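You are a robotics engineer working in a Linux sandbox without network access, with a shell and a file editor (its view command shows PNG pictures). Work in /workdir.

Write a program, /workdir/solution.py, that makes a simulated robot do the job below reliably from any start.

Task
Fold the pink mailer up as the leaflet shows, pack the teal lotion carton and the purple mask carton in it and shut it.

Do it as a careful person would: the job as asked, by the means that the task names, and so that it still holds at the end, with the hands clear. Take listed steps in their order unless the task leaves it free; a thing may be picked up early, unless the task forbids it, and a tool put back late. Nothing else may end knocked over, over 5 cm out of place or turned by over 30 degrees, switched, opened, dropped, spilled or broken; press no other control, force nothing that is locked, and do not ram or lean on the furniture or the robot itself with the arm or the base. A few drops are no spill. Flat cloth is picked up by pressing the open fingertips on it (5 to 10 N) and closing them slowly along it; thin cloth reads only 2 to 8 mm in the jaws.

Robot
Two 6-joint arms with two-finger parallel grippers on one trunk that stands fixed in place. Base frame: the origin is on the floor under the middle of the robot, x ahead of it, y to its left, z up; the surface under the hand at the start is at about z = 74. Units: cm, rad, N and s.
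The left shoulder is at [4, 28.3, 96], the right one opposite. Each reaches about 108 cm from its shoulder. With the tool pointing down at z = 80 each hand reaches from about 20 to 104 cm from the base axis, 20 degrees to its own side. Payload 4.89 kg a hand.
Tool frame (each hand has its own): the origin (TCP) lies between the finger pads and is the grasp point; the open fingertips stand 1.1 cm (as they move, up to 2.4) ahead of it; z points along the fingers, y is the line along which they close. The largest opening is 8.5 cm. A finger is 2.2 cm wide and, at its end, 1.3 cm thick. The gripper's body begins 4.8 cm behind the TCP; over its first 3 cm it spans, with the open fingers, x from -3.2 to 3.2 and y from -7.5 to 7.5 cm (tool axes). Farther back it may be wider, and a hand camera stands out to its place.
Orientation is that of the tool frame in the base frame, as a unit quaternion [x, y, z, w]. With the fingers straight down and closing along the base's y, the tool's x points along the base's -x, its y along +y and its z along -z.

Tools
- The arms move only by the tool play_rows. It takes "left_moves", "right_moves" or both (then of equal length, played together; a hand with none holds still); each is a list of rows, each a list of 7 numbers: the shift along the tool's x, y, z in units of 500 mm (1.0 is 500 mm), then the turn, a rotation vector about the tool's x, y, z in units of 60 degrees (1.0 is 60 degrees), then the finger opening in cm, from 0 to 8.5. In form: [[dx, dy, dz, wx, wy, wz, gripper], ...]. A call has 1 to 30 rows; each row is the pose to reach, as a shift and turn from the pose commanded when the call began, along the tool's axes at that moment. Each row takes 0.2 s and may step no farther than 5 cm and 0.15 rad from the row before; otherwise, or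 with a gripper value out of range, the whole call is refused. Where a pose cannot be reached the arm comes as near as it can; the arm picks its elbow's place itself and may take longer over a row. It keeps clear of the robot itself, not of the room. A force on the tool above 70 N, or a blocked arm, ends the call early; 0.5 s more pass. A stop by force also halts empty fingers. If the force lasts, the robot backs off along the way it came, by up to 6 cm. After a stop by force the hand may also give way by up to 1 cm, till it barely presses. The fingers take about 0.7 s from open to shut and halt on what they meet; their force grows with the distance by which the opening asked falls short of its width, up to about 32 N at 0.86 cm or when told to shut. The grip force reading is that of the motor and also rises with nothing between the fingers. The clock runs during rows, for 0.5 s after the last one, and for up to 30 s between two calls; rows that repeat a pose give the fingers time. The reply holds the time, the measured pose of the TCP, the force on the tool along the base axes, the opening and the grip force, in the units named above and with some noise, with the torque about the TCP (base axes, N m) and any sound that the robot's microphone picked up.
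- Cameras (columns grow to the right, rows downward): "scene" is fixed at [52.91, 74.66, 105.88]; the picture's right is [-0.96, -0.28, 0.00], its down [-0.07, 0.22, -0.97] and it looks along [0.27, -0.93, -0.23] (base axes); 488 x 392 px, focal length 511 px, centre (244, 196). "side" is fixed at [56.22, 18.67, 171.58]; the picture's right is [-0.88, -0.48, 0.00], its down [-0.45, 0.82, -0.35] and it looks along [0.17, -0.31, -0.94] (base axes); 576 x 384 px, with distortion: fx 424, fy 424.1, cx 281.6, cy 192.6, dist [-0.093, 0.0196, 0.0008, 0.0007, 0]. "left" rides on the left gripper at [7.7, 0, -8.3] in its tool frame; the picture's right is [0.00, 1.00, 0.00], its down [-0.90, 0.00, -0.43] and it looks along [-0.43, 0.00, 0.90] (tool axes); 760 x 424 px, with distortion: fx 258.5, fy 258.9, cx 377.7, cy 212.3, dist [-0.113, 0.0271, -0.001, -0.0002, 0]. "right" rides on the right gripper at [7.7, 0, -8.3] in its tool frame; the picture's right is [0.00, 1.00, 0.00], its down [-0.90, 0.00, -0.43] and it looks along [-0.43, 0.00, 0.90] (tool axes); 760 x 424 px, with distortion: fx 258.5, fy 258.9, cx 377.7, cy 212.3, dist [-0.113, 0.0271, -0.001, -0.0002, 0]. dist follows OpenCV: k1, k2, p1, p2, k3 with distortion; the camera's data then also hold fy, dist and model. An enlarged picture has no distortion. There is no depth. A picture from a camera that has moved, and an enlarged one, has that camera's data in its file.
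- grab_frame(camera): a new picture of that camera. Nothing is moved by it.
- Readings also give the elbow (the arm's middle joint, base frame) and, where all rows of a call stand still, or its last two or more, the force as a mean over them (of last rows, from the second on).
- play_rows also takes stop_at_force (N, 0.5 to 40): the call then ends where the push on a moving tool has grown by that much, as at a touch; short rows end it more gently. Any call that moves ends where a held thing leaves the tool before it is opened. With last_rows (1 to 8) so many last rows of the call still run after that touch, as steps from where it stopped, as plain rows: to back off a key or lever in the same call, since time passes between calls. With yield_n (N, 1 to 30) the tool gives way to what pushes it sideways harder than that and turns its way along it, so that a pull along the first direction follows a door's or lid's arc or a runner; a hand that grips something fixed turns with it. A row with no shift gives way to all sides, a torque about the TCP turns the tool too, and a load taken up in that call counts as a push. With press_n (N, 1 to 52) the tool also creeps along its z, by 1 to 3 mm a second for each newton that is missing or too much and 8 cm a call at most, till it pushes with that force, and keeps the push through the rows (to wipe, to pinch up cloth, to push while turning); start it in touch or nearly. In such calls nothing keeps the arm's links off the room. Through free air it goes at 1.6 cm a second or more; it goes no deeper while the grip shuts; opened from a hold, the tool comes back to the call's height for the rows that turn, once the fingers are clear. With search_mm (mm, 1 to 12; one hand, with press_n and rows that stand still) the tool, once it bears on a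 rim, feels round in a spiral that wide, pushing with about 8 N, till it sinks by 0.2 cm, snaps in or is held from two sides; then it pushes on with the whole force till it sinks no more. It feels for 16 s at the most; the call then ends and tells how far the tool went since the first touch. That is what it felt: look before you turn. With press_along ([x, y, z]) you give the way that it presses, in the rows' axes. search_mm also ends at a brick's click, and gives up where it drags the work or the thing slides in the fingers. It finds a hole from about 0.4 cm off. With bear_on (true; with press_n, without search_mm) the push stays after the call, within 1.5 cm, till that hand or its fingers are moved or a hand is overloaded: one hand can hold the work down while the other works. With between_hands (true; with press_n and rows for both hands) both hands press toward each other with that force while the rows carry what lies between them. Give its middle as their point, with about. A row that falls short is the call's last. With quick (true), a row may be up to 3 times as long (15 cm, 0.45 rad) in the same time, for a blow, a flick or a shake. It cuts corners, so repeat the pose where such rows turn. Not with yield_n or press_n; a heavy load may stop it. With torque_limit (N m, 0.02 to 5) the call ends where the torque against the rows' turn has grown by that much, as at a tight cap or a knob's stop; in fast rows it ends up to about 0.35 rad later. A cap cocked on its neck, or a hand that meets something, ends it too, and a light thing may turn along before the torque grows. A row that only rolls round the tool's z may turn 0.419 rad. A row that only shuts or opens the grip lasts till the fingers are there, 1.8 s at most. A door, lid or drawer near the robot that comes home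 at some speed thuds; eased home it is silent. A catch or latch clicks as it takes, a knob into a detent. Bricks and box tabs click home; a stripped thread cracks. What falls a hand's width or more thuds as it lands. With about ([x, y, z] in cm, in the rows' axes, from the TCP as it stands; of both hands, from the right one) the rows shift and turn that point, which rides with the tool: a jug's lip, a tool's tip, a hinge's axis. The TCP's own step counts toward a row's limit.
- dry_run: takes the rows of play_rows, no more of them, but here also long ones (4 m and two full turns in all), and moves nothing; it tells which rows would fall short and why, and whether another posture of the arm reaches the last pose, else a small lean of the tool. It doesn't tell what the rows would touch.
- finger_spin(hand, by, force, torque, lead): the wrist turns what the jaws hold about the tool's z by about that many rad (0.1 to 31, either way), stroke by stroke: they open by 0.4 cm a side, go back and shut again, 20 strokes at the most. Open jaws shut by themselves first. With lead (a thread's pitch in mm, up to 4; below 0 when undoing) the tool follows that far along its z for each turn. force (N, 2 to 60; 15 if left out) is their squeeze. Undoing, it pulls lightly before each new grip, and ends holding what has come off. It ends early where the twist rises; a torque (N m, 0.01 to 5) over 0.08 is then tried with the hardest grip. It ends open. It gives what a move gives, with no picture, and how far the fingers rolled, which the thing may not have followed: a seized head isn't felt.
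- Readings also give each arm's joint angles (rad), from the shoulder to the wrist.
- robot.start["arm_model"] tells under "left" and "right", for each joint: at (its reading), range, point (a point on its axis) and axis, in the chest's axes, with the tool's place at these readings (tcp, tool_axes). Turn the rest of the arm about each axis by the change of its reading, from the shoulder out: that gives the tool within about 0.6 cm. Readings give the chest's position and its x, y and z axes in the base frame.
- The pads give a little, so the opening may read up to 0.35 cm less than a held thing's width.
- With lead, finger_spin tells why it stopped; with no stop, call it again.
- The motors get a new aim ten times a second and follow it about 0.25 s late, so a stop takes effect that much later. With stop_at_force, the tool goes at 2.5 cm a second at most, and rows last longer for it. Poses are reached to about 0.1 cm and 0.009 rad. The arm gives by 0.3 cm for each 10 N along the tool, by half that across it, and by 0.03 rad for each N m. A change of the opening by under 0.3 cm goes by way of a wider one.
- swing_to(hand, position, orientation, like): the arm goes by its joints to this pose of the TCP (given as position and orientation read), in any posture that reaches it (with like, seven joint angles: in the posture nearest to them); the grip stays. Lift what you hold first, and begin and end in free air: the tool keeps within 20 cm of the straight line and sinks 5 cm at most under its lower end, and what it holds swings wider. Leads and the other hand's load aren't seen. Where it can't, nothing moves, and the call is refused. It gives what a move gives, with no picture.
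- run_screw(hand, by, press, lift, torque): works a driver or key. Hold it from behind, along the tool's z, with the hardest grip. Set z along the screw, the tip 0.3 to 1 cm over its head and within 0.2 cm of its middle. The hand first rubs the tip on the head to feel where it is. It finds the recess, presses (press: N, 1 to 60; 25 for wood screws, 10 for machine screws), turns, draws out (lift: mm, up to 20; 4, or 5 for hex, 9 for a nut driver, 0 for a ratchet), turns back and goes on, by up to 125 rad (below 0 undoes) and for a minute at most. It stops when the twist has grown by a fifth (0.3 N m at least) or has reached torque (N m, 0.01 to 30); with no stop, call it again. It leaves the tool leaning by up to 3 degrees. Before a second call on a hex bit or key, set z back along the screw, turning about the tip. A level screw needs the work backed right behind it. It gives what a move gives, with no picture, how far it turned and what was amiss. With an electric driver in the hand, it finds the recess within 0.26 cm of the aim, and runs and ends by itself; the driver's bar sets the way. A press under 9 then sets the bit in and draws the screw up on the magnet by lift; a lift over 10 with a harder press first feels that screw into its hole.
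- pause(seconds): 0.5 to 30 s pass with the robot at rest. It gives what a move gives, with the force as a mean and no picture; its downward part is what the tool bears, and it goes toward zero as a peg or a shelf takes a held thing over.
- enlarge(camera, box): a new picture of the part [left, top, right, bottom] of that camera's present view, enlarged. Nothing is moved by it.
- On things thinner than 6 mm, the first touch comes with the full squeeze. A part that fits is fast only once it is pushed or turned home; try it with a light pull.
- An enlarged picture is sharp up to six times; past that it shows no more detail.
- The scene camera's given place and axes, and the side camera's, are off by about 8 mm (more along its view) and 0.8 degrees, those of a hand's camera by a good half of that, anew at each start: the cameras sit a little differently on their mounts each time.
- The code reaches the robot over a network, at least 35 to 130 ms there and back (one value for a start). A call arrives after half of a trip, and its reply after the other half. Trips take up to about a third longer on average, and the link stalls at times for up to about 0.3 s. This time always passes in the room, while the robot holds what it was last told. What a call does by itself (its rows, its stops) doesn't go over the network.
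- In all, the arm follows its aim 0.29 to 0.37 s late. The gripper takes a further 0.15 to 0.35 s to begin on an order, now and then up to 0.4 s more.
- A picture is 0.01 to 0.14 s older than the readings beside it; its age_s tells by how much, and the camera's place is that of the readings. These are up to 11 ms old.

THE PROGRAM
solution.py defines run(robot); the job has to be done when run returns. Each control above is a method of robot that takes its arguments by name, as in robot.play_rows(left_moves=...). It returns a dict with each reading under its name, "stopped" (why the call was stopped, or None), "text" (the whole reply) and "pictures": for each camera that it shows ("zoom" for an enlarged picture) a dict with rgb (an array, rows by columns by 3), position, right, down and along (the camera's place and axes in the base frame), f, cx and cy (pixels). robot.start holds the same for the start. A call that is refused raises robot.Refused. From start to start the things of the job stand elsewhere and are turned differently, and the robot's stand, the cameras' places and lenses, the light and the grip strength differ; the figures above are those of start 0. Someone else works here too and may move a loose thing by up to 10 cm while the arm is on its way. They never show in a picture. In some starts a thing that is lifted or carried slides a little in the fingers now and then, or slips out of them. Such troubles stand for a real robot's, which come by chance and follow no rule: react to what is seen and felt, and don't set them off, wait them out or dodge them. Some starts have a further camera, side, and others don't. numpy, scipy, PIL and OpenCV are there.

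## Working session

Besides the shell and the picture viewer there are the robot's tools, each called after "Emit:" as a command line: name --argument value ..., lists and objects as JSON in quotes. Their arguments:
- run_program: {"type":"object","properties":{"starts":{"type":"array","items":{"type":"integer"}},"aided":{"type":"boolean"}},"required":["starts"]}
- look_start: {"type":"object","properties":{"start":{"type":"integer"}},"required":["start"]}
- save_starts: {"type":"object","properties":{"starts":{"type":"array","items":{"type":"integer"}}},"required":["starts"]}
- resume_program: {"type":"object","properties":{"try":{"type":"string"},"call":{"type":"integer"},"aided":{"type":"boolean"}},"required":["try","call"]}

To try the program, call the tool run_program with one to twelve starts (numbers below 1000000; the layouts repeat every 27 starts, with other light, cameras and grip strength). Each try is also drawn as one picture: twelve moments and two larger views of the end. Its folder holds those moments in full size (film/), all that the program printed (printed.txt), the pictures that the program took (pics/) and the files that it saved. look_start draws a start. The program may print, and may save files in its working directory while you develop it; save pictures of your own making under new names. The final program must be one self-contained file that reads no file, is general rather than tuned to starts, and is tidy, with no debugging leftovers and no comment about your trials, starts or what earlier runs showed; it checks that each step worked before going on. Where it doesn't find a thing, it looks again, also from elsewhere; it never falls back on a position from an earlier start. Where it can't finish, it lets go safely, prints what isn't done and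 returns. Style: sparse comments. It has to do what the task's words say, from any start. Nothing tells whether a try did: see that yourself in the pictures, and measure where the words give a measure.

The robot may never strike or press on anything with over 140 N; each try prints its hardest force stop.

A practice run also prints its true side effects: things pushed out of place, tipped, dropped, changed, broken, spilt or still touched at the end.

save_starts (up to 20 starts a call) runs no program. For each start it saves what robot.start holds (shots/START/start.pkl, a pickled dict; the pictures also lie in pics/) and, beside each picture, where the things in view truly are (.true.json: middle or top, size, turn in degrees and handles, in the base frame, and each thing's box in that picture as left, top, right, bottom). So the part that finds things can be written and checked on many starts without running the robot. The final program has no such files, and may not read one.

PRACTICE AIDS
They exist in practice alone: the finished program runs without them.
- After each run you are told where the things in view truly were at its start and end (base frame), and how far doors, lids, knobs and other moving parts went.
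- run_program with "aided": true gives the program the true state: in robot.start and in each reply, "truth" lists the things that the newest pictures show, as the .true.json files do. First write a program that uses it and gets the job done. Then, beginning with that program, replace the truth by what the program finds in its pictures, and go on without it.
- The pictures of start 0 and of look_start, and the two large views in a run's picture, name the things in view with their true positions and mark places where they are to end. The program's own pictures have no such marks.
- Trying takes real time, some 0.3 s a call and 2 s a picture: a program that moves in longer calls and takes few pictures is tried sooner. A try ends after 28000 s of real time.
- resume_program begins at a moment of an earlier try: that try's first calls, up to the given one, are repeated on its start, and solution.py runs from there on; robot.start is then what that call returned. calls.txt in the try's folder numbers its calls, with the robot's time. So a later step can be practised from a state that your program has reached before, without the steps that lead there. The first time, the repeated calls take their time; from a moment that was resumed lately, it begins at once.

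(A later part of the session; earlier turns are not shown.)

```bash
cd /workdir; cat dev/core.py; cat dev/dbg.py
```

```text
import re

import cv2
import numpy as np
from scipy.spatial.transform import Rotation as Rot

HANDS = ('left', 'right')
HAND = {-1: 'left', 1: 'right'}
UP = np.array([0., 0., 1.])
DOWN = np.diag([-1., 1., -1.])
SHUT, OPEN = 0., 8.5
CARD = .24


class Trouble(Exception):
    pass


def vec(*v):
    return np.array(v, float)


def unit(v):
    return np.asarray(v, float) / np.linalg.norm(v)


def sin(deg):
    return np.sin(np.radians(deg))


def cos(deg):
    return np.cos(np.radians(deg))


def wrap(deg):
    return (deg + 180) % 360 - 180


def rotv(v):
    return cv2.Rodrigues(np.asarray(v, float))[0]


def rz(deg):
    return rotv([0, 0, np.radians(deg)])


def turn_between(a, b):
    return Rot.from_matrix(a.T @ b).as_rotvec()


def split(R):
    """Tool orientation as a lean vector and a roll from straight down."""
    axis = np.cross(UP, -R[:, 2])
    size = np.linalg.norm(axis)
    lean = axis / size * np.arctan2(size, -R[2, 2]) if size > 1e-9 else np.zeros(3)
    Z = rotv(-lean) @ R @ DOWN
    return np.r_[lean[:2], np.arctan2(Z[1, 0], Z[0, 0])]


def join(a):
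    return rotv([a[0], a[1], 0]) @ rotv([0, 0, a[2]]) @ DOWN


def tip_length(grip):
    return np.sqrt(5.7 ** 2 - max(grip / 2 - .68, 0) ** 2) - 3.31


def tip(point, R, grip=SHUT):
    """Pose that puts the middle of the fingertips at the point."""
    return point - R[:, 2] * tip_length(grip), R, grip


def against(point, normal, R, grip=SHUT):
    """Pose in which the fingertips just touch the face with this outward normal."""
    x, y, z = np.abs(normal @ R)
    return tip(point + normal * (1.1 * x + grip / 2 * y + max(.75 * y, 1.3 * y - .6 * z)), R, grip)


def shifted(pose, by):
    return pose[0] + by, pose[1], pose[2]


def backed(pose, by):
    return shifted(pose, -by * pose[1][:, 2])


def swung(pose, pivot, axis, deg):
    R = rotv(axis * np.radians(deg))
    return pivot + R @ (pose[0] - pivot), R @ pose[1], pose[2]


def as_row(start, pose):
    shift, turn = (pose[0] - start[0]) @ start[1] / 50, turn_between(start[1], pose[1]) / np.radians(60)
    return [float(v) for v in (*shift, *turn, np.clip(pose[2], SHUT, OPEN))]


class Place:
    """Frame on the table: x to the right (mirrored for side -1), y ahead, z up."""

    def __init__(self, origin, yaw=-90., side=1):
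        self.origin, self.yaw, self.side = np.asarray(origin, float), yaw, side
        self.axes = rz(yaw) @ np.diag([side, 1., 1.])

    def on(self, side):
        return Place(self.origin, self.yaw, side)

    def at(self, *p):
        return self.origin + self.axes @ vec(*p)

    def dir(self, *v):
        return self.axes @ vec(*v)

    def local(self, p):
        return (np.asarray(p) - self.origin) @ self.axes

    def tool(self, toward=0., lean=0., roll=0.):
        """Tool leaning toward an azimuth; at roll 0 its camera is on the near side, at 90 toward +x."""
        axis = np.cross(UP, self.dir(cos(toward), sin(toward), 0))
        return rotv(axis * np.radians(lean)) @ rz(self.yaw + 90 + self.side * roll) @ DOWN


class Arms:
    def __init__(self, robot):
        self.robot, self.last = robot, robot.start
        self.aim = {}
        for h in HANDS:
            grip = self.opening(h)
            self.aim[h] = (*self.pose(h), min(grip, OPEN) if grip > .45 else SHUT)

    def pose(self, h):
        return vec(*self.last[h + '_position']), Rot.from_quat(self.last[h + '_orientation']).as_matrix()

    def opening(self, h):
        return self.last[h + '_opening']

    def force(self, h):
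        return vec(*self.last.get(h + '_mean force', self.last[h + '_ft_force']))

    def rows(self, ways, step, turn):
        now = {h: self.aim[h] for h in ways}
        rows = {h: [] for h in ways}
        for k in range(max(map(len, ways.values()))):
            goal = {h: w[min(k, len(w) - 1)] for h, w in ways.items()}
            ends = {h: (split(now[h][1]), split(goal[h][1])) for h in ways}
            n = max(max(np.linalg.norm(goal[h][0] - now[h][0]) / step, np.linalg.norm(b - a) * 1.15 / turn)
                    for h, (a, b) in ends.items())
            n = max(1, int(np.ceil(n - 1e-6)))
            for h, (a, b) in ends.items():
                (p, _, g), (q, _, e) = now[h], goal[h]
                rows[h] += [(p + (q - p) * t, join(a + (b - a) * t), g + (e - g) * t) for t in np.arange(1, n + 1) / n]
            now = goal
        return rows

    def move(self, ways, step=3.5, turn=.14, settle=0, carrying=False, **options):
        """Play waypoints (position, orientation, opening) per hand; returns why it stopped, if it did."""
        rows = {h: r + r[-1:] * settle for h, r in self.rows(ways, step, turn).items()}
        while any(rows.values()):
            moves = {h + '_moves': [as_row(self.aim[h], pose) for pose in r[:30]] for h, r in rows.items()}
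            self.last = reply = self.robot.play_rows(**moves, **options)
            stopped, played = reply['stopped'], max(map(len, moves.values()))
            if stopped:
                row = re.search(r'row (\d+)', stopped)
                played = min(played, int(row.group(1))) if row else played
            elif any('out of reach' in key for key in reply):
                stopped = 'out of reach'
            for h, r in rows.items():
                goal = r[played - 1]
                self.aim[h] = (*self.pose(h), goal[2]) if stopped or 'press_n' in options else goal
            if stopped and (carrying or 'left the tool' not in stopped):
                return stopped
            if stopped:
                rows = self.rows({h: r[played - 1:] for h, r in rows.items()}, step * 1.01, turn * 1.01)
            else:
                rows = {h: r[played:] for h, r in rows.items()}

    def rest(self, ways, **options):
        """End in free air, where the measured pose is the commanded one; a press leaves the two apart."""
        self.run(ways, settle=2, **options)
        for h in ways:
            self.aim[h] = (*self.pose(h), self.aim[h][2])

    def run(self, ways, **options):
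        stopped = self.move(ways, **options)
        if stopped:
            raise Trouble(f'a move was stopped: {stopped}')

    def go(self, h, *way, **options):
        self.run({h: way}, **options)

    def both(self, left, right, **options):
        self.run({'left': left, 'right': right}, **options)

    def touch(self, h, *way, newtons=3, step=.35):
        return bool(self.move({h: way}, step=step, stop_at_force=newtons))

    def ease(self, h, *way, short=0.):
        """Move slowly through what should be free air, up to this distance from the end."""
        if self.touch(h, *way, newtons=5, step=1) and np.linalg.norm(self.aim[h][0] - way[-1][0]) > short:
            raise Trouble(f'the {h} hand met something unexpected')

    def reaches(self, h, *way):
        rows = self.rows({h: way}, 60, .8)[h]
        try:
            return 'every row is in reach' in self.robot.dry_run(**{h + '_moves': [as_row(self.aim[h], r) for r in rows]})['text']
        except self.robot.Refused:
            return False

    def grip(self, h, opening):
        self.go(h, (*self.aim[h][:2], opening), settle=1)
        return self.opening(h)

    def shift(self, h, by, **options):
        return self.go(h, shifted(self.aim[h], by), **options)

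    def wait(self, seconds):
        self.last = self.robot.pause(seconds=seconds)

    def bear(self, h, newtons):
        """Press straight down and keep pressing."""
        along = [float(v) for v in -UP @ self.aim[h][1]]
        self.go(h, self.aim[h], settle=6, press_n=newtons, press_along=along, bear_on=True)


# ---- debug layer
import sys as _sys, pickle as _pickle, time as _time
np.set_printoptions(precision=2, suppress=True, linewidth=170)
_LOG=open('log.txt','w',buffering=1); _T={}; _CALLS=[0]
_SH={'front wall':'F','back wall':'B','lid':'L','tuck flap':'T','right front ear':'rfe','left front ear':'lfe','right back ear':'rbe','left back ear':'lbe','right outer wall':'ro','left outer wall':'lo','right wall top':'rt','left wall top':'lt','right inner wall':'ri','left inner wall':'li','left lid wing':'lw','right lid wing':'rw'}
_ME={'front':'F','back':'B','lid':'L','flap':'T','right front ear':'rfe','left front ear':'lfe','right back ear':'rbe','left back ear':'lbe','right outer':'ro','left outer':'lo','right top':'rt','left top':'lt','right inner':'ri','left inner':'li','left wing':'lw','right wing':'rw'}
def _log(*a): print(*a,file=_LOG)
def _truth(r):
    t=r.get('truth') or []
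    if isinstance(t,dict): t=t.get('things',t)
    return {x['name'].replace('pink mailer ',''):x for x in t}
def _tstr(T):
    m=T.get('pink mailer')
    return (f"{m['centre']} {m['yaw']:.0f} t{m['tilt']:.0f} " if m else '')+' '.join(f"{s}={T[k]['now']:.0f}" for k,s in _SH.items() if k in T and abs(T[k]['now'])>.9)
def _cstr(T): return ' '.join(f"{k[:4]}{v['centre']}{v['yaw']:.0f}t{v['tilt']:.0f}" for k,v in T.items() if 'carton' in k)
def _where():
    f=_sys._getframe(2)
    while f and not isinstance(f.f_locals.get('self'),Job): f=f.f_back
    return f'{f.f_code.co_name}:{f.f_lineno}' if f else '?'
class _Spy:
    def __init__(s,r): s._r=r; s.start=r.start; s.Refused=r.Refused
    def __getattr__(s,n):
        def call(**k):
            if _CALLS[0]>MAXCALLS: raise SystemExit('call limit')
            _CALLS[0]+=1; r=getattr(s._r,n)(**k); T=_truth(r)
            if n=='grab_frame': _T.update(T)
            elif n=='dry_run': _log(f'#{_CALLS[0]} dry',_where(),*k,r['text'][:110].replace('\n',' '))
            elif n!='enlarge':
                w=_where(); f=' '.join(f"{h[0]}F{np.round(r.get(h+'_mean force',r[h+'_ft_force']),0)}g{r[h+'_opening']:.2f}" for h in HANDS)
                z=' '.join(f"{h[0]}{np.round(r[h+'_position'],1)}" for h in HANDS if h+'_moves' in k)
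                _log(f"#{_CALLS[0]} t{r['time']:.0f} {w} {z} {f} | {_tstr(T)}",_cstr(T) if w[:3] in('pic','par','put') else '',r.get('heard') or '',('STOP '+r['stopped'][:90]) if r['stopped'] else '',*[x[:60] for x in r if 'reach' in x])
            return r
        return call
_fit=fit; _Q=[]
def fit(shape,views,guess,spread,*a,**k):
    st,q=_fit(shape,views,guess,spread,*a,**k); _Q.append(round(float(q),2)); return st,q
def _mstr(m): return f"[{m['x']:.2f} {m['y']:.2f}] {wrap(m['yaw']):.1f} "+' '.join(f"{s}={m[k]:.0f}" for k,s in _ME.items() if abs(m.get(k,0))>.9)
def _wrap(name,after):
    old=getattr(Job,name)
    def new(self,*a,**k):
        _Q.clear(); t=_time.time(); r=old(self,*a,**k); after(self,r,a,_time.time()-t); return r
    setattr(Job,name,new)
def _m(self,r,a,dt):
    _log(f'  SEE {r} n{len(a[0])} q{_Q} {dt:.1f}s',_mstr(self.mailer),'\n   TRUE',_tstr(_T))
def _c(self,r,a,dt):
    c=self.cartons[a[0]]; t=_T.get(a[0].name,{})
    _log(f"  SEE {a[0].colour} {r} q{_Q} [{c['x']:.2f} {c['y']:.2f}] {c['yaw']:.1f} TRUE",t.get('centre'),t.get('yaw'))
_wrap('see_leaflet',lambda s,r,a,dt:_log('  LEAF',r,_Q,s.leaflet and _mstr(s.leaflet),s.catch() and np.round(s.catch(),1))); _wrap('see_mailer',_m); _wrap('see_carton',_c)
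_wrap('survey',lambda s,r,a,dt:_log('  SURVEY',_Q,_mstr(s.mailer),'edge',round(s.edge,2),'centre',s.spot.origin[1],*[c.mount for c in s.cameras.values()]))
_print=print; _NP=[0]
def print(*a,**k):
    _print(*a,**k)
    if 'file' not in k: _print('PRINT',*a,file=_LOG)
def _save(job,k):
    d={n:v for n,v in job.__dict__.items() if n in('top','mailer','edge','clutter','leaflet','home')}
    d['cams']={h:(c.mount,c.white) for h,c in job.cameras.items()}; d['cartons']={c.colour:v for c,v in job.cartons.items()}
    d['spot']=job.spot and (job.spot.origin,job.reversed.origin); _pickle.dump(d,open(f'job{k}.pkl','wb'))
_run=run
def run(robot):
    steps=Job.steps
    def some(job):
        if RESUME:
            d=_pickle.loads(RESUME); cams=d.pop('cams'); job.__dict__.update(d)
            for h,(m,w) in cams.items(): job.cameras[h].mount,job.cameras[h].white=m,w
            job.cartons={c:d['cartons'][c.colour] for c in (TEAL,PURPLE) if c.colour in d['cartons']}
            job.spot,job.reversed=Place(d['spot'][0],-90),Place(d['spot'][1],90); job.locate()
        for k,(what,step) in enumerate(steps(job)):
            if FIRST<=k<=LAST:
                _save(job,k); _log(f'=== step {k} {what} after call {_CALLS[0]}'); yield what,step
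        _save(job,LAST+1)
    Job.steps=some
    _run(_Spy(robot))
```

Emit:
run_program --starts '[0,4,13,14,17,18,23]' --aided true

```text
start 0: the program crashed; ended at 104 s after 53 calls; force stops 0; side effects: care box front is still touched; picture: runs/058_start0/film.png
truly, at the start (base frame, cm): pink mailer middle [77.7, -6.1, 74.3], turned -59.0 degrees; teal lotion carton middle [76.9, 20.4, 74.9], turned -165.0 degrees; pink mailer inside top [78.0, -5.9, 74.4], turned -59.0 degrees; purple mask carton middle [69.4, -35.1, 74.9], turned -21.0 degrees; pink mailer left inner wall middle [68.1, 9.8, 74.1], turned to 0.0 degrees (shut 90.0, open 0.0); pink mailer left wall top middle [69.8, 6.9, 74.1], turned to 0.1 degrees (shut 90.0, open 0.0); pink mailer right front ear middle [76.4, -19.5, 74.4], turned to -0.0 degrees (shut 90.0, open 0.0); pink mailer left outer wall middle [71.5, 4.0, 74.1], turned to 0.7 degrees (shut 90.0, open 0.0); pink mailer front wall middle [70.7, -10.4, 74.3], turned to 0.0 degrees (shut 90.0, open 0.0); pink mailer left front ear middle [65.2, -1.1, 74.2], turned to 0.9 degrees (shut 90.0, open 0.0); pink mailer left back ear middle [79.0, 7.2, 74.2], turned to 0.9 degrees (shut 90.0, open 0.0); teal colour bowl middle [70.3, -53.0, 76.6], turned 20.0 degrees; pink mailer right outer wall middle [83.9, -16.3, 74.4], turned to -0.6 degrees (shut 90.0, open 0.0); pink mailer right wall top middle [85.6, -19.2, 74.4], turned to -0.2 degrees (shut 90.0, open 0.0); pink mailer right inner wall middle [87.3, -22.0, 74.4], turned to -0.1 degrees (shut 90.0, open 0.0); clamp bar middle [78.0, 44.8, 75.4], turned 0.0 degrees
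truly, at the end (base frame, cm): pink mailer middle [73.0, 1.6, 74.3], turned -86.0 degrees; teal lotion carton middle [80.7, 20.8, 74.9], turned -173.0 degrees; pink mailer inside top [73.4, 1.7, 74.5], turned -86.0 degrees; purple mask carton middle [69.4, -35.1, 74.9], turned -21.0 degrees; pink mailer front wall middle [64.8, 1.0, 74.1], turned to 1.9 degrees (shut 90.0, open 0.0); pink mailer right front ear middle [65.8, -9.7, 74.2], turned to 0.8 degrees (shut 90.0, open 0.0); pink mailer left front ear middle [64.1, 11.7, 74.2], turned to 0.8 degrees (shut 90.0, open 0.0); pink mailer right outer wall middle [73.9, -10.2, 74.3], turned to 0.2 degrees (shut 90.0, open 0.0); pink mailer left outer wall middle [72.0, 13.5, 74.3], turned to 0.1 degrees (shut 90.0, open 0.0); pink mailer right wall top middle [74.2, -13.6, 74.3], turned to -0.1 degrees (shut 90.0, open 0.0); pink mailer back wall middle [81.2, 2.3, 74.5], turned to -2.0 degrees (shut 90.0, open 0.0); pink mailer left wall top middle [71.8, 16.9, 74.3], turned to -0.1 degrees (shut 90.0, open 0.0); pink mailer right inner wall middle [74.4, -16.9, 74.3], turned to 0.1 degrees (shut 90.0, open 0.0); pink mailer right back ear middle [81.8, -8.5, 74.5], turned to 0.3 degrees (shut 90.0, open 0.0); pink mailer left back ear middle [80.2, 13.0, 74.5], turned to 0.6 degrees (shut 90.0, open 0.0); pink mailer left inner wall middle [71.5, 20.2, 74.3], turned to 0.0 degrees (shut 90.0, open 0.0)
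truly, parts that move: pink mailer left inner wall turns from 90 (shut) to 0 (open) degrees: 0 at the start, -0.1 to 0.5 on the way, 0 at the end; pink mailer left wall top turns from 90 (shut) to 0 (open) degrees: 0.1 at the start, -0.4 to 0.5 on the way, -0.1 at the end; pink mailer right front ear turns from 90 (shut) to 0 (open) degrees: -0 at the start, -0 to 0.8 on the way, 0.8 at the end; pink mailer left outer wall turns from 90 (shut) to 0 (open) degrees: 0.7 at the start, -0.2 to 0.9 on the way, 0.1 at the end; pink mailer front wall turns from 90 (shut) to 0 (open) degrees: 0 at the start, 0 to 43.2 on the way, 1.9 at the end; pink mailer left front ear turns from 90 (shut) to 0 (open) degrees: 0.9 at the start, 0.5 to 0.9 on the way, 0.8 at the end; pink mailer left back ear turns from 90 (shut) to 0 (open) degrees: 0.9 at the start, 0.6 to 1 on the way, 0.6 at the end; pink mailer right outer wall turns from 90 (shut) to 0 (open) degrees: -0.6 at the start, -3.3 to 0.2 on the way, 0.2 at the end
the card is not between the fingers

start 4: the program crashed; ended at 28 s after 14 calls; force stops 1, the hardest at 70 N; side effects: care box front is still touched; care box flap is still touched; picture: runs/058_start4/film.png
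truly, at the start (base frame, cm): pink mailer middle [73.4, -2.7, 74.2], turned -25.0 degrees; teal lotion carton middle [73.1, 35.2, 74.9], turned -97.0 degrees; pink mailer inside top [73.6, -2.4, 74.4], turned -25.0 degrees; purple mask carton middle [79.9, -31.2, 74.9], turned 82.0 degrees; pink mailer left lid wing middle [71.4, 16.2, 74.3], turned to -0.0 degrees (shut 90.0, open 0.0); pink mailer left back ear middle [67.2, 9.2, 74.3], turned to -0.0 degrees (shut 90.0, open 0.0); pink mailer left inner wall middle [56.7, 5.2, 74.3], turned to 0.0 degrees (shut 90.0, open 0.0); pink mailer left wall top middle [59.6, 3.8, 74.2], turned to 0.1 degrees (shut 90.0, open 0.0); pink mailer left outer wall middle [62.7, 2.4, 74.2], turned to 0.1 degrees (shut 90.0, open 0.0); pink mailer lid middle [80.4, 12.0, 74.3], turned to -0.5 degrees (shut 90.0, open 0.0); pink mailer back wall middle [77.0, 4.7, 74.3], turned to -1.1 degrees (shut 90.0, open 0.0); pink mailer front wall middle [69.9, -10.1, 74.2], turned to 1.1 degrees (shut 90.0, open 0.0); pink mailer tuck flap middle [83.7, 18.9, 74.2], turned to 0.0 degrees (shut 90.0, open 0.0); pink mailer left front ear middle [60.3, -5.4, 74.2], turned to 0.2 degrees (shut 90.0, open 0.0); clamp bar middle [73.0, 44.8, 75.4], turned 0.0 degrees; pink mailer right front ear middle [79.7, -14.6, 74.2], turned to 0.2 degrees (shut 90.0, open 0.0)
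truly, at the end (base frame, cm): pink mailer middle [72.3, -4.5, 74.2], turned -19.0 degrees; teal lotion carton middle [73.1, 35.2, 74.9], turned -97.0 degrees; pink mailer inside top [72.4, -4.2, 74.4], turned -19.0 degrees; purple mask carton middle [79.9, -31.2, 74.9], turned 82.0 degrees; pink mailer tuck flap middle [80.0, 18.1, 74.1], turned to 0.7 degrees (shut 90.0, open 0.0); pink mailer front wall middle [69.7, -12.3, 74.1], turned to 0.9 degrees (shut 90.0, open 0.0); pink mailer lid middle [77.5, 10.8, 74.2], turned to -0.4 degrees (shut 90.0, open 0.0); pink mailer right front ear middle [79.9, -15.6, 74.2], turned to 1.1 degrees (shut 90.0, open 0.0); pink mailer left lid wing middle [68.1, 14.0, 74.2], turned to -0.0 degrees (shut 90.0, open 0.0); pink mailer left front ear middle [59.5, -8.7, 74.2], turned to 1.0 degrees (shut 90.0, open 0.0); pink mailer right outer wall middle [83.6, -8.4, 74.2], turned to 0.3 degrees (shut 90.0, open 0.0); pink mailer right lid wing middle [86.9, 7.7, 74.2], turned to -0.3 degrees (shut 90.0, open 0.0); pink mailer back wall middle [75.0, 3.2, 74.3], turned to -1.3 degrees (shut 90.0, open 0.0); pink mailer right wall top middle [86.8, -9.5, 74.3], turned to 1.0 degrees (shut 90.0, open 0.0); pink mailer left back ear middle [64.7, 6.6, 74.3], turned to -0.0 degrees (shut 90.0, open 0.0); pink mailer left outer wall middle [61.0, -0.7, 74.2], turned to 0.0 degrees (shut 90.0, open 0.0)
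truly, parts that move: pink mailer left lid wing turns from 90 (shut) to 0 (open) degrees: -0 at the start, -0 to -0 on the way, -0 at the end; pink mailer left back ear turns from 90 (shut) to 0 (open) degrees: -0 at the start, -0 to -0 on the way, -0 at the end; pink mailer left inner wall turns from 90 (shut) to 0 (open) degrees: 0 at the start, 0 to 0 on the way, 0 at the end; pink mailer left wall top turns from 90 (shut) to 0 (open) degrees: 0.1 at the start, 0.1 to 0.1 on the way, 0.1 at the end; pink mailer left outer wall turns from 90 (shut) to 0 (open) degrees: 0.1 at the start, 0 to 0.1 on the way, 0 at the end; pink mailer lid turns from 90 (shut) to 0 (open) degrees: -0.5 at the start, -0.5 to -0.3 on the way, -0.4 at the end; pink mailer back wall turns from 90 (shut) to 0 (open) degrees: -1.1 at the start, -1.4 to -0.8 on the way, -1.3 at the end; pink mailer front wall turns from 90 (shut) to 0 (open) degrees: 1.1 at the start, 0.9 to 1.1 on the way, 0.9 at the end
a move was stopped: stopped in row 9 (right hand): the force on the tool passed its limit at 70 N (the readings are from after the stop); the commanded pose is now the measured one

start 13: the program crashed; ended at 225 s after 129 calls; force stops 0; side effects: care box is still touched; care box front is still touched; picture: runs/058_start13/film.png
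truly, at the start (base frame, cm): pink mailer middle [77.7, 0.1, 74.2], turned -127.0 degrees; teal lotion carton middle [69.3, 29.1, 74.9], turned -63.0 degrees; pink mailer inside top [78.0, -0.1, 74.4], turned -127.0 degrees; purple mask carton middle [77.3, -27.7, 74.9], turned -30.0 degrees; pink mailer left front ear middle [77.7, 13.6, 74.2], turned to -0.0 degrees (shut 90.0, open 0.0); clamp bar middle [73.0, 54.8, 75.4], turned 0.0 degrees; teal colour bowl middle [65.3, -43.0, 76.6], turned 20.0 degrees; tint tray middle [67.5, -69.0, 76.6], turned -90.0 degrees; pink mailer front wall middle [71.1, 5.1, 74.2], turned to 0.1 degrees (shut 90.0, open 0.0); clamp bar middle [73.0, 59.0, 75.4], turned 0.0 degrees; bar rest middle [73.0, 59.0, 74.5], turned 0.0 degrees; pink mailer left wall top middle [86.9, 12.3, 74.2], turned to 0.2 degrees (shut 90.0, open 0.0); pink mailer left inner wall middle [88.9, 14.9, 74.2], turned to 0.4 degrees (shut 90.0, open 0.0); pink mailer left outer wall middle [84.8, 9.6, 74.2], turned to -0.7 degrees (shut 90.0, open 0.0)
truly, at the end (base frame, cm): pink mailer middle [50.2, 14.6, 74.1], turned -135.0 degrees; teal lotion carton middle [67.4, 35.1, 74.9], turned -86.0 degrees; pink mailer inside top [50.5, 14.3, 74.3], turned -135.0 degrees; purple mask carton middle [76.9, -28.7, 74.9], turned -19.0 degrees; pink mailer left front ear middle [54.5, 25.5, 77.1], turned to 0.1 degrees (shut 90.0, open 0.0); pink mailer front wall middle [46.9, 17.9, 77.1], turned to 99.1 degrees (shut 90.0, open 0.0); pink mailer left outer wall middle [58.7, 23.0, 74.2], turned to -0.2 degrees (shut 90.0, open 0.0); pink mailer left wall top middle [61.1, 25.3, 74.2], turned to 0.3 degrees (shut 90.0, open 0.0); pink mailer left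 inner wall middle [63.4, 27.7, 74.2], turned to 0.3 degrees (shut 90.0, open 0.0); pink mailer left back ear middle [63.5, 16.4, 74.2], turned to -0.0 degrees (shut 90.0, open 0.0); pink mailer back wall middle [56.0, 8.8, 74.2], turned to 0.7 degrees (shut 90.0, open 0.0); pink mailer right lid wing middle [54.5, -3.9, 74.2], turned to 0.1 degrees (shut 90.0, open 0.0); pink mailer right front ear middle [39.2, 10.4, 77.0], turned to 0.5 degrees (shut 90.0, open 0.0); pink mailer lid middle [61.6, 3.0, 74.3], turned to -0.2 degrees (shut 90.0, open 0.0); pink mailer tuck flap middle [67.0, -2.4, 74.4], turned to 0.2 degrees (shut 90.0, open 0.0); pink mailer right outer wall middle [41.7, 6.3, 74.0], turned to -1.1 degrees (shut 90.0, open 0.0)
truly, parts that move: pink mailer left front ear turns from 90 (shut) to 0 (open) degrees: -0 at the start, -0 to 0.1 on the way, 0.1 at the end; pink mailer front wall turns from 90 (shut) to 0 (open) degrees: 0.1 at the start, -1.9 to 100.3 on the way, 99.1 at the end; pink mailer left wall top turns from 90 (shut) to 0 (open) degrees: 0.2 at the start, 0.1 to 0.4 on the way, 0.3 at the end; pink mailer left inner wall turns from 90 (shut) to 0 (open) degrees: 0.4 at the start, 0.3 to 0.4 on the way, 0.3 at the end; pink mailer left outer wall turns from 90 (shut) to 0 (open) degrees: -0.7 at the start, -0.9 to 0.2 on the way, -0.2 at the end; pink mailer right inner wall turns from 90 (shut) to 0 (open) degrees: 0.1 at the start, 0.1 to 0.3 on the way, 0.3 at the end; pink mailer right wall top turns from 90 (shut) to 0 (open) degrees: 0.2 at the start, 0.1 to 0.3 on the way, 0.3 at the end; pink mailer right outer wall turns from 90 (shut) to 0 (open) degrees: -0.1 at the start, -1.2 to 0.5 on the way, -1.1 at the end
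the blank and the stand are not both seen

start 14: the program crashed; ended at 91 s after 48 calls; force stops 0; side effects: care box right side is still touched; care box right inner is still touched; picture: runs/058_start14/film.png
truly, at the start (base frame, cm): pink mailer middle [81.1, 16.7, 74.2], turned 160.0 degrees; teal lotion carton middle [88.4, 36.0, 74.9], turned -43.0 degrees; pink mailer inside top [80.9, 16.3, 74.3], turned 160.0 degrees; purple mask carton middle [98.8, -16.2, 74.9], turned -4.0 degrees; pink mailer right inner wall middle [63.6, 23.1, 74.2], turned to -0.0 degrees (shut 90.0, open 0.0); pink mailer right wall top middle [66.7, 22.0, 74.2], turned to -0.0 degrees (shut 90.0, open 0.0); pink mailer right front ear middle [73.8, 27.9, 74.2], turned to -0.0 degrees (shut 90.0, open 0.0); pink mailer right outer wall middle [69.9, 20.8, 74.2], turned to -0.0 degrees (shut 90.0, open 0.0); pink mailer right back ear middle [68.2, 12.8, 74.2], turned to 0.1 degrees (shut 90.0, open 0.0); pink mailer front wall middle [83.9, 24.3, 74.2], turned to -0.2 degrees (shut 90.0, open 0.0); clamp bar middle [83.0, 59.8, 75.4], turned 0.0 degrees; pink mailer right lid wing middle [66.1, 4.9, 74.2], turned to 0.1 degrees (shut 90.0, open 0.0)
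truly, at the end (base frame, cm): pink mailer middle [71.6, 11.7, 74.2], turned 161.0 degrees; teal lotion carton middle [88.4, 36.0, 74.9], turned -43.0 degrees; pink mailer inside top [71.5, 11.3, 74.4], turned 161.0 degrees; purple mask carton middle [98.7, -16.8, 74.9], turned -9.0 degrees; pink mailer right inner wall middle [57.4, 16.7, 77.1], turned to 88.2 degrees (shut 90.0, open 0.0); pink mailer right wall top middle [57.2, 16.8, 74.2], turned to 12.9 degrees (shut 90.0, open 0.0); pink mailer right front ear middle [64.2, 22.9, 74.3], turned to 0.3 degrees (shut 90.0, open 0.0); pink mailer right outer wall middle [60.4, 15.6, 74.1], turned to -1.2 degrees (shut 90.0, open 0.0); pink mailer right back ear middle [58.8, 7.7, 74.2], turned to 0.5 degrees (shut 90.0, open 0.0); pink mailer front wall middle [74.3, 19.4, 74.3], turned to 0.0 degrees (shut 90.0, open 0.0); pink mailer left back ear middle [79.1, 0.6, 74.2], turned to 0.9 degrees (shut 90.0, open 0.0); pink mailer left lid wing middle [75.7, -6.9, 74.2], turned to 1.0 degrees (shut 90.0, open 0.0); pink mailer back wall middle [68.9, 4.0, 74.1], turned to 0.7 degrees (shut 90.0, open 0.0); pink mailer lid middle [66.3, -3.6, 74.1], turned to -0.0 degrees (shut 90.0, open 0.0); pink mailer left outer wall middle [82.9, 7.8, 74.2], turned to 0.7 degrees (shut 90.0, open 0.0); pink mailer left wall top middle [86.1, 6.7, 74.3], turned to 2.5 degrees (shut 90.0, open 0.0)
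truly, parts that move: pink mailer right inner wall turns from 90 (shut) to 0 (open) degrees: -0 at the start, -0 to 88.2 on the way, 88.2 at the end; pink mailer right wall top turns from 90 (shut) to 0 (open) degrees: -0 at the start, -0 to 14.6 on the way, 12.9 at the end; pink mailer right front ear turns from 90 (shut) to 0 (open) degrees: -0 at the start, -0.8 to 0.6 on the way, 0.3 at the end; pink mailer right outer wall turns from 90 (shut) to 0 (open) degrees: -0 at the start, -1.2 to 6.7 on the way, -1.2 at the end; pink mailer right back ear turns from 90 (shut) to 0 (open) degrees: 0.1 at the start, 0.1 to 0.5 on the way, 0.5 at the end; pink mailer front wall turns from 90 (shut) to 0 (open) degrees: -0.2 at the start, -0.9 to 0.1 on the way, 0 at the end; pink mailer right lid wing turns from 90 (shut) to 0 (open) degrees: 0.1 at the start, 0.1 to 0.6 on the way, 0.6 at the end; pink mailer tuck flap turns from 90 (shut) to 0 (open) degrees: 0 at the start, -0.3 to 0.1 on the way, 0.1 at the end
the blank and the stand are not both seen

start 17: the program crashed; ended at 392 s after 103 calls; force stops 0; side effects: none; picture: runs/058_start17/film.png
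truly, at the start (base frame, cm): pink mailer middle [79.0, 14.4, 74.3], turned -81.0 degrees; teal lotion carton middle [70.0, 39.8, 74.9], turned -93.0 degrees; pink mailer inside top [79.4, 14.5, 74.4], turned -81.0 degrees; purple mask carton middle [67.3, -12.7, 74.9], turned -46.0 degrees; pink mailer left inner wall middle [76.1, 32.8, 74.3], turned to -0.0 degrees (shut 90.0, open 0.0); pink mailer left front ear middle [69.4, 23.8, 74.2], turned to -0.0 degrees (shut 90.0, open 0.0); pink mailer left wall top middle [76.6, 29.5, 74.3], turned to -0.1 degrees (shut 90.0, open 0.0); clamp bar middle [78.0, 59.8, 75.4], turned 0.0 degrees; pink mailer right front ear middle [72.6, 2.5, 74.2], turned to 0.1 degrees (shut 90.0, open 0.0); pink mailer left outer wall middle [77.1, 26.2, 74.3], turned to -0.4 degrees (shut 90.0, open 0.0); clamp bar middle [78.0, 64.0, 75.4], turned 0.0 degrees; bar rest middle [78.0, 64.0, 74.5], turned 0.0 degrees; clamp bar middle [78.0, 68.2, 75.4], turned 0.0 degrees; pink mailer front wall middle [70.9, 13.1, 74.2], turned to 0.0 degrees (shut 90.0, open 0.0); pink mailer right inner wall middle [81.8, -4.0, 74.2], turned to -0.0 degrees (shut 90.0, open 0.0); pink mailer right wall top middle [81.3, -0.7, 74.2], turned to -0.0 degrees (shut 90.0, open 0.0)
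truly, at the end (base frame, cm): pink mailer middle [58.4, 11.6, 74.2], turned -77.0 degrees; teal lotion carton middle [68.1, 42.2, 74.9], turned -117.0 degrees; pink mailer inside top [58.8, 11.7, 74.3], turned -77.0 degrees; purple mask carton middle [67.4, -14.1, 74.9], turned -40.0 degrees; pink mailer left inner wall middle [54.2, 29.7, 74.1], turned to -0.1 degrees (shut 90.0, open 0.0); pink mailer left wall top middle [55.0, 26.5, 74.1], turned to -0.0 degrees (shut 90.0, open 0.0); pink mailer left outer wall middle [55.7, 23.2, 74.1], turned to 0.1 degrees (shut 90.0, open 0.0); pink mailer left front ear middle [49.5, 20.6, 76.5], turned to 0.0 degrees (shut 90.0, open 0.0); pink mailer left back ear middle [63.8, 23.9, 74.2], turned to 0.8 degrees (shut 90.0, open 0.0); pink mailer right inner wall middle [62.6, -6.5, 74.3], turned to 0.3 degrees (shut 90.0, open 0.0); pink mailer right front ear middle [54.3, -0.4, 76.6], turned to 0.3 degrees (shut 90.0, open 0.0); pink mailer right wall top middle [61.9, -3.3, 74.2], turned to 0.2 degrees (shut 90.0, open 0.0); pink mailer left lid wing middle [72.0, 25.0, 74.2], turned to 0.9 degrees (shut 90.0, open 0.0); pink mailer right outer wall middle [61.1, 0.0, 74.2], turned to 0.0 degrees (shut 90.0, open 0.0); teal colour bowl middle [70.3, -38.0, 76.6], turned 20.0 degrees; pink mailer front wall middle [51.8, 10.1, 76.6], turned to 59.0 degrees (shut 90.0, open 0.0)
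truly, parts that move: pink mailer left inner wall turns from 90 (shut) to 0 (open) degrees: -0 at the start, -0.1 to 1 on the way, -0.1 at the end; pink mailer left front ear turns from 90 (shut) to 0 (open) degrees: -0 at the start, -0 to -0 on the way, 0 at the end; pink mailer left wall top turns from 90 (shut) to 0 (open) degrees: -0.1 at the start, -0.1 to 0.7 on the way, -0 at the end; pink mailer right front ear turns from 90 (shut) to 0 (open) degrees: 0.1 at the start, 0.1 to 0.4 on the way, 0.3 at the end; pink mailer left outer wall turns from 90 (shut) to 0 (open) degrees: -0.4 at the start, -1.8 to 0.5 on the way, 0.1 at the end; pink mailer front wall turns from 90 (shut) to 0 (open) degrees: 0 at the start, 0 to 101.7 on the way, 59 at the end; pink mailer right inner wall turns from 90 (shut) to 0 (open) degrees: -0 at the start, -0 to 0.6 on the way, 0.3 at the end; pink mailer right wall top turns from 90 (shut) to 0 (open) degrees: -0 at the start, -0.4 to 0.4 on the way, 0.2 at the end
caught

start 18: the program crashed; ended at 979 s after 175 calls; force stops 0; side effects: care box left inner is still touched; picture: runs/058_start18/film.png
truly, at the start (base frame, cm): pink mailer middle [79.7, -14.8, 74.3], turned -17.0 degrees; teal lotion carton middle [72.8, 18.6, 74.9], turned -29.0 degrees; pink mailer inside top [79.8, -14.4, 74.4], turned -17.0 degrees; purple mask carton middle [70.1, -33.6, 74.9], turned -5.0 degrees; pink mailer left lid wing middle [75.0, 3.6, 74.5], turned to -0.0 degrees (shut 90.0, open 0.0); pink mailer left inner wall middle [61.9, -9.4, 74.3], turned to -0.0 degrees (shut 90.0, open 0.0); pink mailer left back ear middle [71.8, -4.0, 74.4], turned to -0.0 degrees (shut 90.0, open 0.0); pink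 mailer left wall top middle [65.1, -10.4, 74.3], turned to -0.0 degrees (shut 90.0, open 0.0); teal colour bowl middle [65.3, -48.0, 76.6], turned 20.0 degrees; pink mailer left front ear middle [67.1, -19.4, 74.2], turned to 0.0 degrees (shut 90.0, open 0.0); pink mailer left outer wall middle [68.3, -11.4, 74.3], turned to -0.0 degrees (shut 90.0, open 0.0); pink mailer front wall middle [77.3, -22.6, 74.2], turned to 0.6 degrees (shut 90.0, open 0.0); pink mailer lid middle [84.4, 0.7, 74.5], turned to -0.0 degrees (shut 90.0, open 0.0); pink mailer tuck flap middle [86.7, 8.0, 74.5], turned to -0.0 degrees (shut 90.0, open 0.0); pink mailer back wall middle [82.1, -7.0, 74.4], turned to -0.4 degrees (shut 90.0, open 0.0); pink colour bowl middle [82.3, -49.0, 76.6], turned -20.0 degrees
truly, at the end (base frame, cm): pink mailer middle [63.6, -11.8, 74.6], turned -11.0 degrees; teal lotion carton middle [72.2, 18.5, 74.9], turned -31.0 degrees; pink mailer inside top [63.7, -11.4, 74.8], turned -11.0 degrees; purple mask carton middle [70.1, -33.6, 74.9], turned -5.0 degrees; pink mailer left inner wall middle [48.6, -9.1, 77.9], turned to 82.1 degrees (shut 90.0, open 0.0); pink mailer left wall top middle [48.6, -9.0, 74.9], turned to 10.9 degrees (shut 90.0, open 0.0); pink mailer left outer wall middle [51.9, -9.6, 74.6], turned to 3.2 degrees (shut 90.0, open 0.0); pink mailer left back ear middle [54.6, -1.9, 74.8], turned to 0.4 degrees (shut 90.0, open 0.0); pink mailer left front ear middle [51.6, -17.7, 74.2], turned to 0.6 degrees (shut 90.0, open 0.0); pink mailer left lid wing middle [56.9, 6.0, 75.0], turned to 1.3 degrees (shut 90.0, open 0.0); pink mailer back wall middle [65.2, -3.8, 74.9], turned to -1.2 degrees (shut 90.0, open 0.0); pink mailer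 right front ear middle [72.7, -21.7, 74.5], turned to 0.4 degrees (shut 90.0, open 0.0); pink mailer front wall middle [62.1, -19.8, 74.3], turned to 1.5 degrees (shut 90.0, open 0.0); pink mailer right wall top middle [78.6, -14.7, 74.9], turned to 0.0 degrees (shut 90.0, open 0.0); pink mailer right inner wall middle [81.9, -15.3, 75.1], turned to -0.2 degrees (shut 90.0, open 0.0); pink mailer right outer wall middle [75.3, -14.0, 74.8], turned to 1.3 degrees (shut 90.0, open 0.0)
truly, parts that move: pink mailer left lid wing turns from 90 (shut) to 0 (open) degrees: -0 at the start, -0 to 1.3 on the way, 1.3 at the end; pink mailer left inner wall turns from 90 (shut) to 0 (open) degrees: -0 at the start, -0 to 94.3 on the way, 82.1 at the end; pink mailer left back ear turns from 90 (shut) to 0 (open) degrees: -0 at the start, -0 to 0.9 on the way, 0.4 at the end; pink mailer left wall top turns from 90 (shut) to 0 (open) degrees: -0 at the start, -0 to 17.4 on the way, 10.9 at the end; pink mailer left front ear turns from 90 (shut) to 0 (open) degrees: 0 at the start, 0 to 1.3 on the way, 0.6 at the end; pink mailer left outer wall turns from 90 (shut) to 0 (open) degrees: -0 at the start, -4.2 to 5.8 on the way, 3.2 at the end; pink mailer front wall turns from 90 (shut) to 0 (open) degrees: 0.6 at the start, 0.6 to 1.5 on the way, 1.5 at the end; pink mailer lid turns from 90 (shut) to 0 (open) degrees: -0 at the start, -0.3 to 1.8 on the way, -0.3 at the end
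the blank and the stand are not both seen

start 23: the program crashed; ended at 47 s after 23 calls; force stops 1, the hardest at 70 N; side effects: care box front is still touched; care box flap is still touched; picture: runs/058_start23/film.png
truly, at the start (base frame, cm): pink mailer middle [80.5, 20.6, 74.3], turned -137.0 degrees; teal lotion carton middle [70.3, 46.1, 74.9], turned 68.0 degrees; pink mailer inside top [80.8, 20.3, 74.5], turned -137.0 degrees; purple mask carton middle [67.7, -4.5, 74.9], turned -128.0 degrees; clamp bar middle [73.0, 54.8, 75.4], turned 0.0 degrees; pink mailer right inner wall middle [66.8, 8.0, 74.2], turned to 0.1 degrees (shut 90.0, open 0.0); clamp bar middle [73.0, 59.0, 75.4], turned 0.0 degrees; bar rest middle [73.0, 59.0, 74.5], turned 0.0 degrees; pink mailer right wall top middle [69.2, 10.2, 74.2], turned to 0.1 degrees (shut 90.0, open 0.0); pink mailer front wall middle [75.0, 26.6, 74.3], turned to 0.0 degrees (shut 90.0, open 0.0); clamp bar middle [73.0, 63.2, 75.4], turned 0.0 degrees; pink mailer right front ear middle [67.1, 19.2, 74.2], turned to 1.1 degrees (shut 90.0, open 0.0); pink mailer right outer wall middle [71.7, 12.5, 74.2], turned to 1.0 degrees (shut 90.0, open 0.0); pink mailer left front ear middle [82.9, 33.8, 74.5], turned to -0.0 degrees (shut 90.0, open 0.0); pink mailer right back ear middle [78.0, 7.3, 74.2], turned to 1.2 degrees (shut 90.0, open 0.0); pink mailer right lid wing middle [84.2, 1.9, 74.2], turned to 0.7 degrees (shut 90.0, open 0.0)
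truly, at the end (base frame, cm): pink mailer middle [63.0, 21.6, 74.2], turned -142.0 degrees; teal lotion carton middle [70.3, 46.1, 74.9], turned 68.0 degrees; pink mailer inside top [63.3, 21.3, 74.3], turned -142.0 degrees; purple mask carton middle [64.6, -7.3, 74.9], turned -124.0 degrees; pink mailer tuck flap middle [77.7, 2.7, 74.2], turned to -3.0 degrees (shut 90.0, open 0.0); pink mailer front wall middle [58.0, 28.1, 74.1], turned to -0.1 degrees (shut 90.0, open 0.0); pink mailer left front ear middle [66.5, 34.6, 74.3], turned to 2.5 degrees (shut 90.0, open 0.0); pink mailer lid middle [73.0, 8.8, 74.2], turned to 1.2 degrees (shut 90.0, open 0.0); pink mailer right lid wing middle [65.1, 2.7, 74.3], turned to 0.7 degrees (shut 90.0, open 0.0); pink mailer left outer wall middle [72.4, 28.9, 74.2], turned to 0.1 degrees (shut 90.0, open 0.0); pink mailer left lid wing middle [80.8, 14.9, 74.3], turned to 1.0 degrees (shut 90.0, open 0.0); pink mailer left wall top middle [75.1, 31.0, 74.2], turned to -0.0 degrees (shut 90.0, open 0.0); pink mailer right front ear middle [49.6, 21.4, 74.2], turned to 0.4 degrees (shut 90.0, open 0.0); pink mailer back wall middle [68.1, 15.1, 74.2], turned to -0.1 degrees (shut 90.0, open 0.0); pink mailer left inner wall middle [77.7, 33.0, 74.2], turned to 0.1 degrees (shut 90.0, open 0.0); mailer leaflet middle [93.5, 7.4, 87.3], turned -89.0 degrees
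truly, parts that move: pink mailer right inner wall turns from 90 (shut) to 0 (open) degrees: 0.1 at the start, -0.1 to 0.2 on the way, -0 at the end; pink mailer right wall top turns from 90 (shut) to 0 (open) degrees: 0.1 at the start, -0.1 to 0.2 on the way, 0.1 at the end; pink mailer front wall turns from 90 (shut) to 0 (open) degrees: 0 at the start, -1.3 to 0.1 on the way, -0.1 at the end; pink mailer right front ear turns from 90 (shut) to 0 (open) degrees: 1.1 at the start, 0.4 to 1.2 on the way, 0.4 at the end; pink mailer right outer wall turns from 90 (shut) to 0 (open) degrees: 1 at the start, 0.4 to 1.4 on the way, 1.1 at the end; pink mailer left front ear turns from 90 (shut) to 0 (open) degrees: -0 at the start, -0 to 2.5 on the way, 2.5 at the end; pink mailer right back ear turns from 90 (shut) to 0 (open) degrees: 1.2 at the start, 0.4 to 1.4 on the way, 1.2 at the end; pink mailer right lid wing turns from 90 (shut) to 0 (open) degrees: 0.7 at the start, 0.3 to 1 on the way, 0.7 at the end
a move was stopped: stopped in row 5 (left hand): the force on the tool passed its limit at 70 N (the readings are from after the stop); the commanded pose is now the measured one
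```

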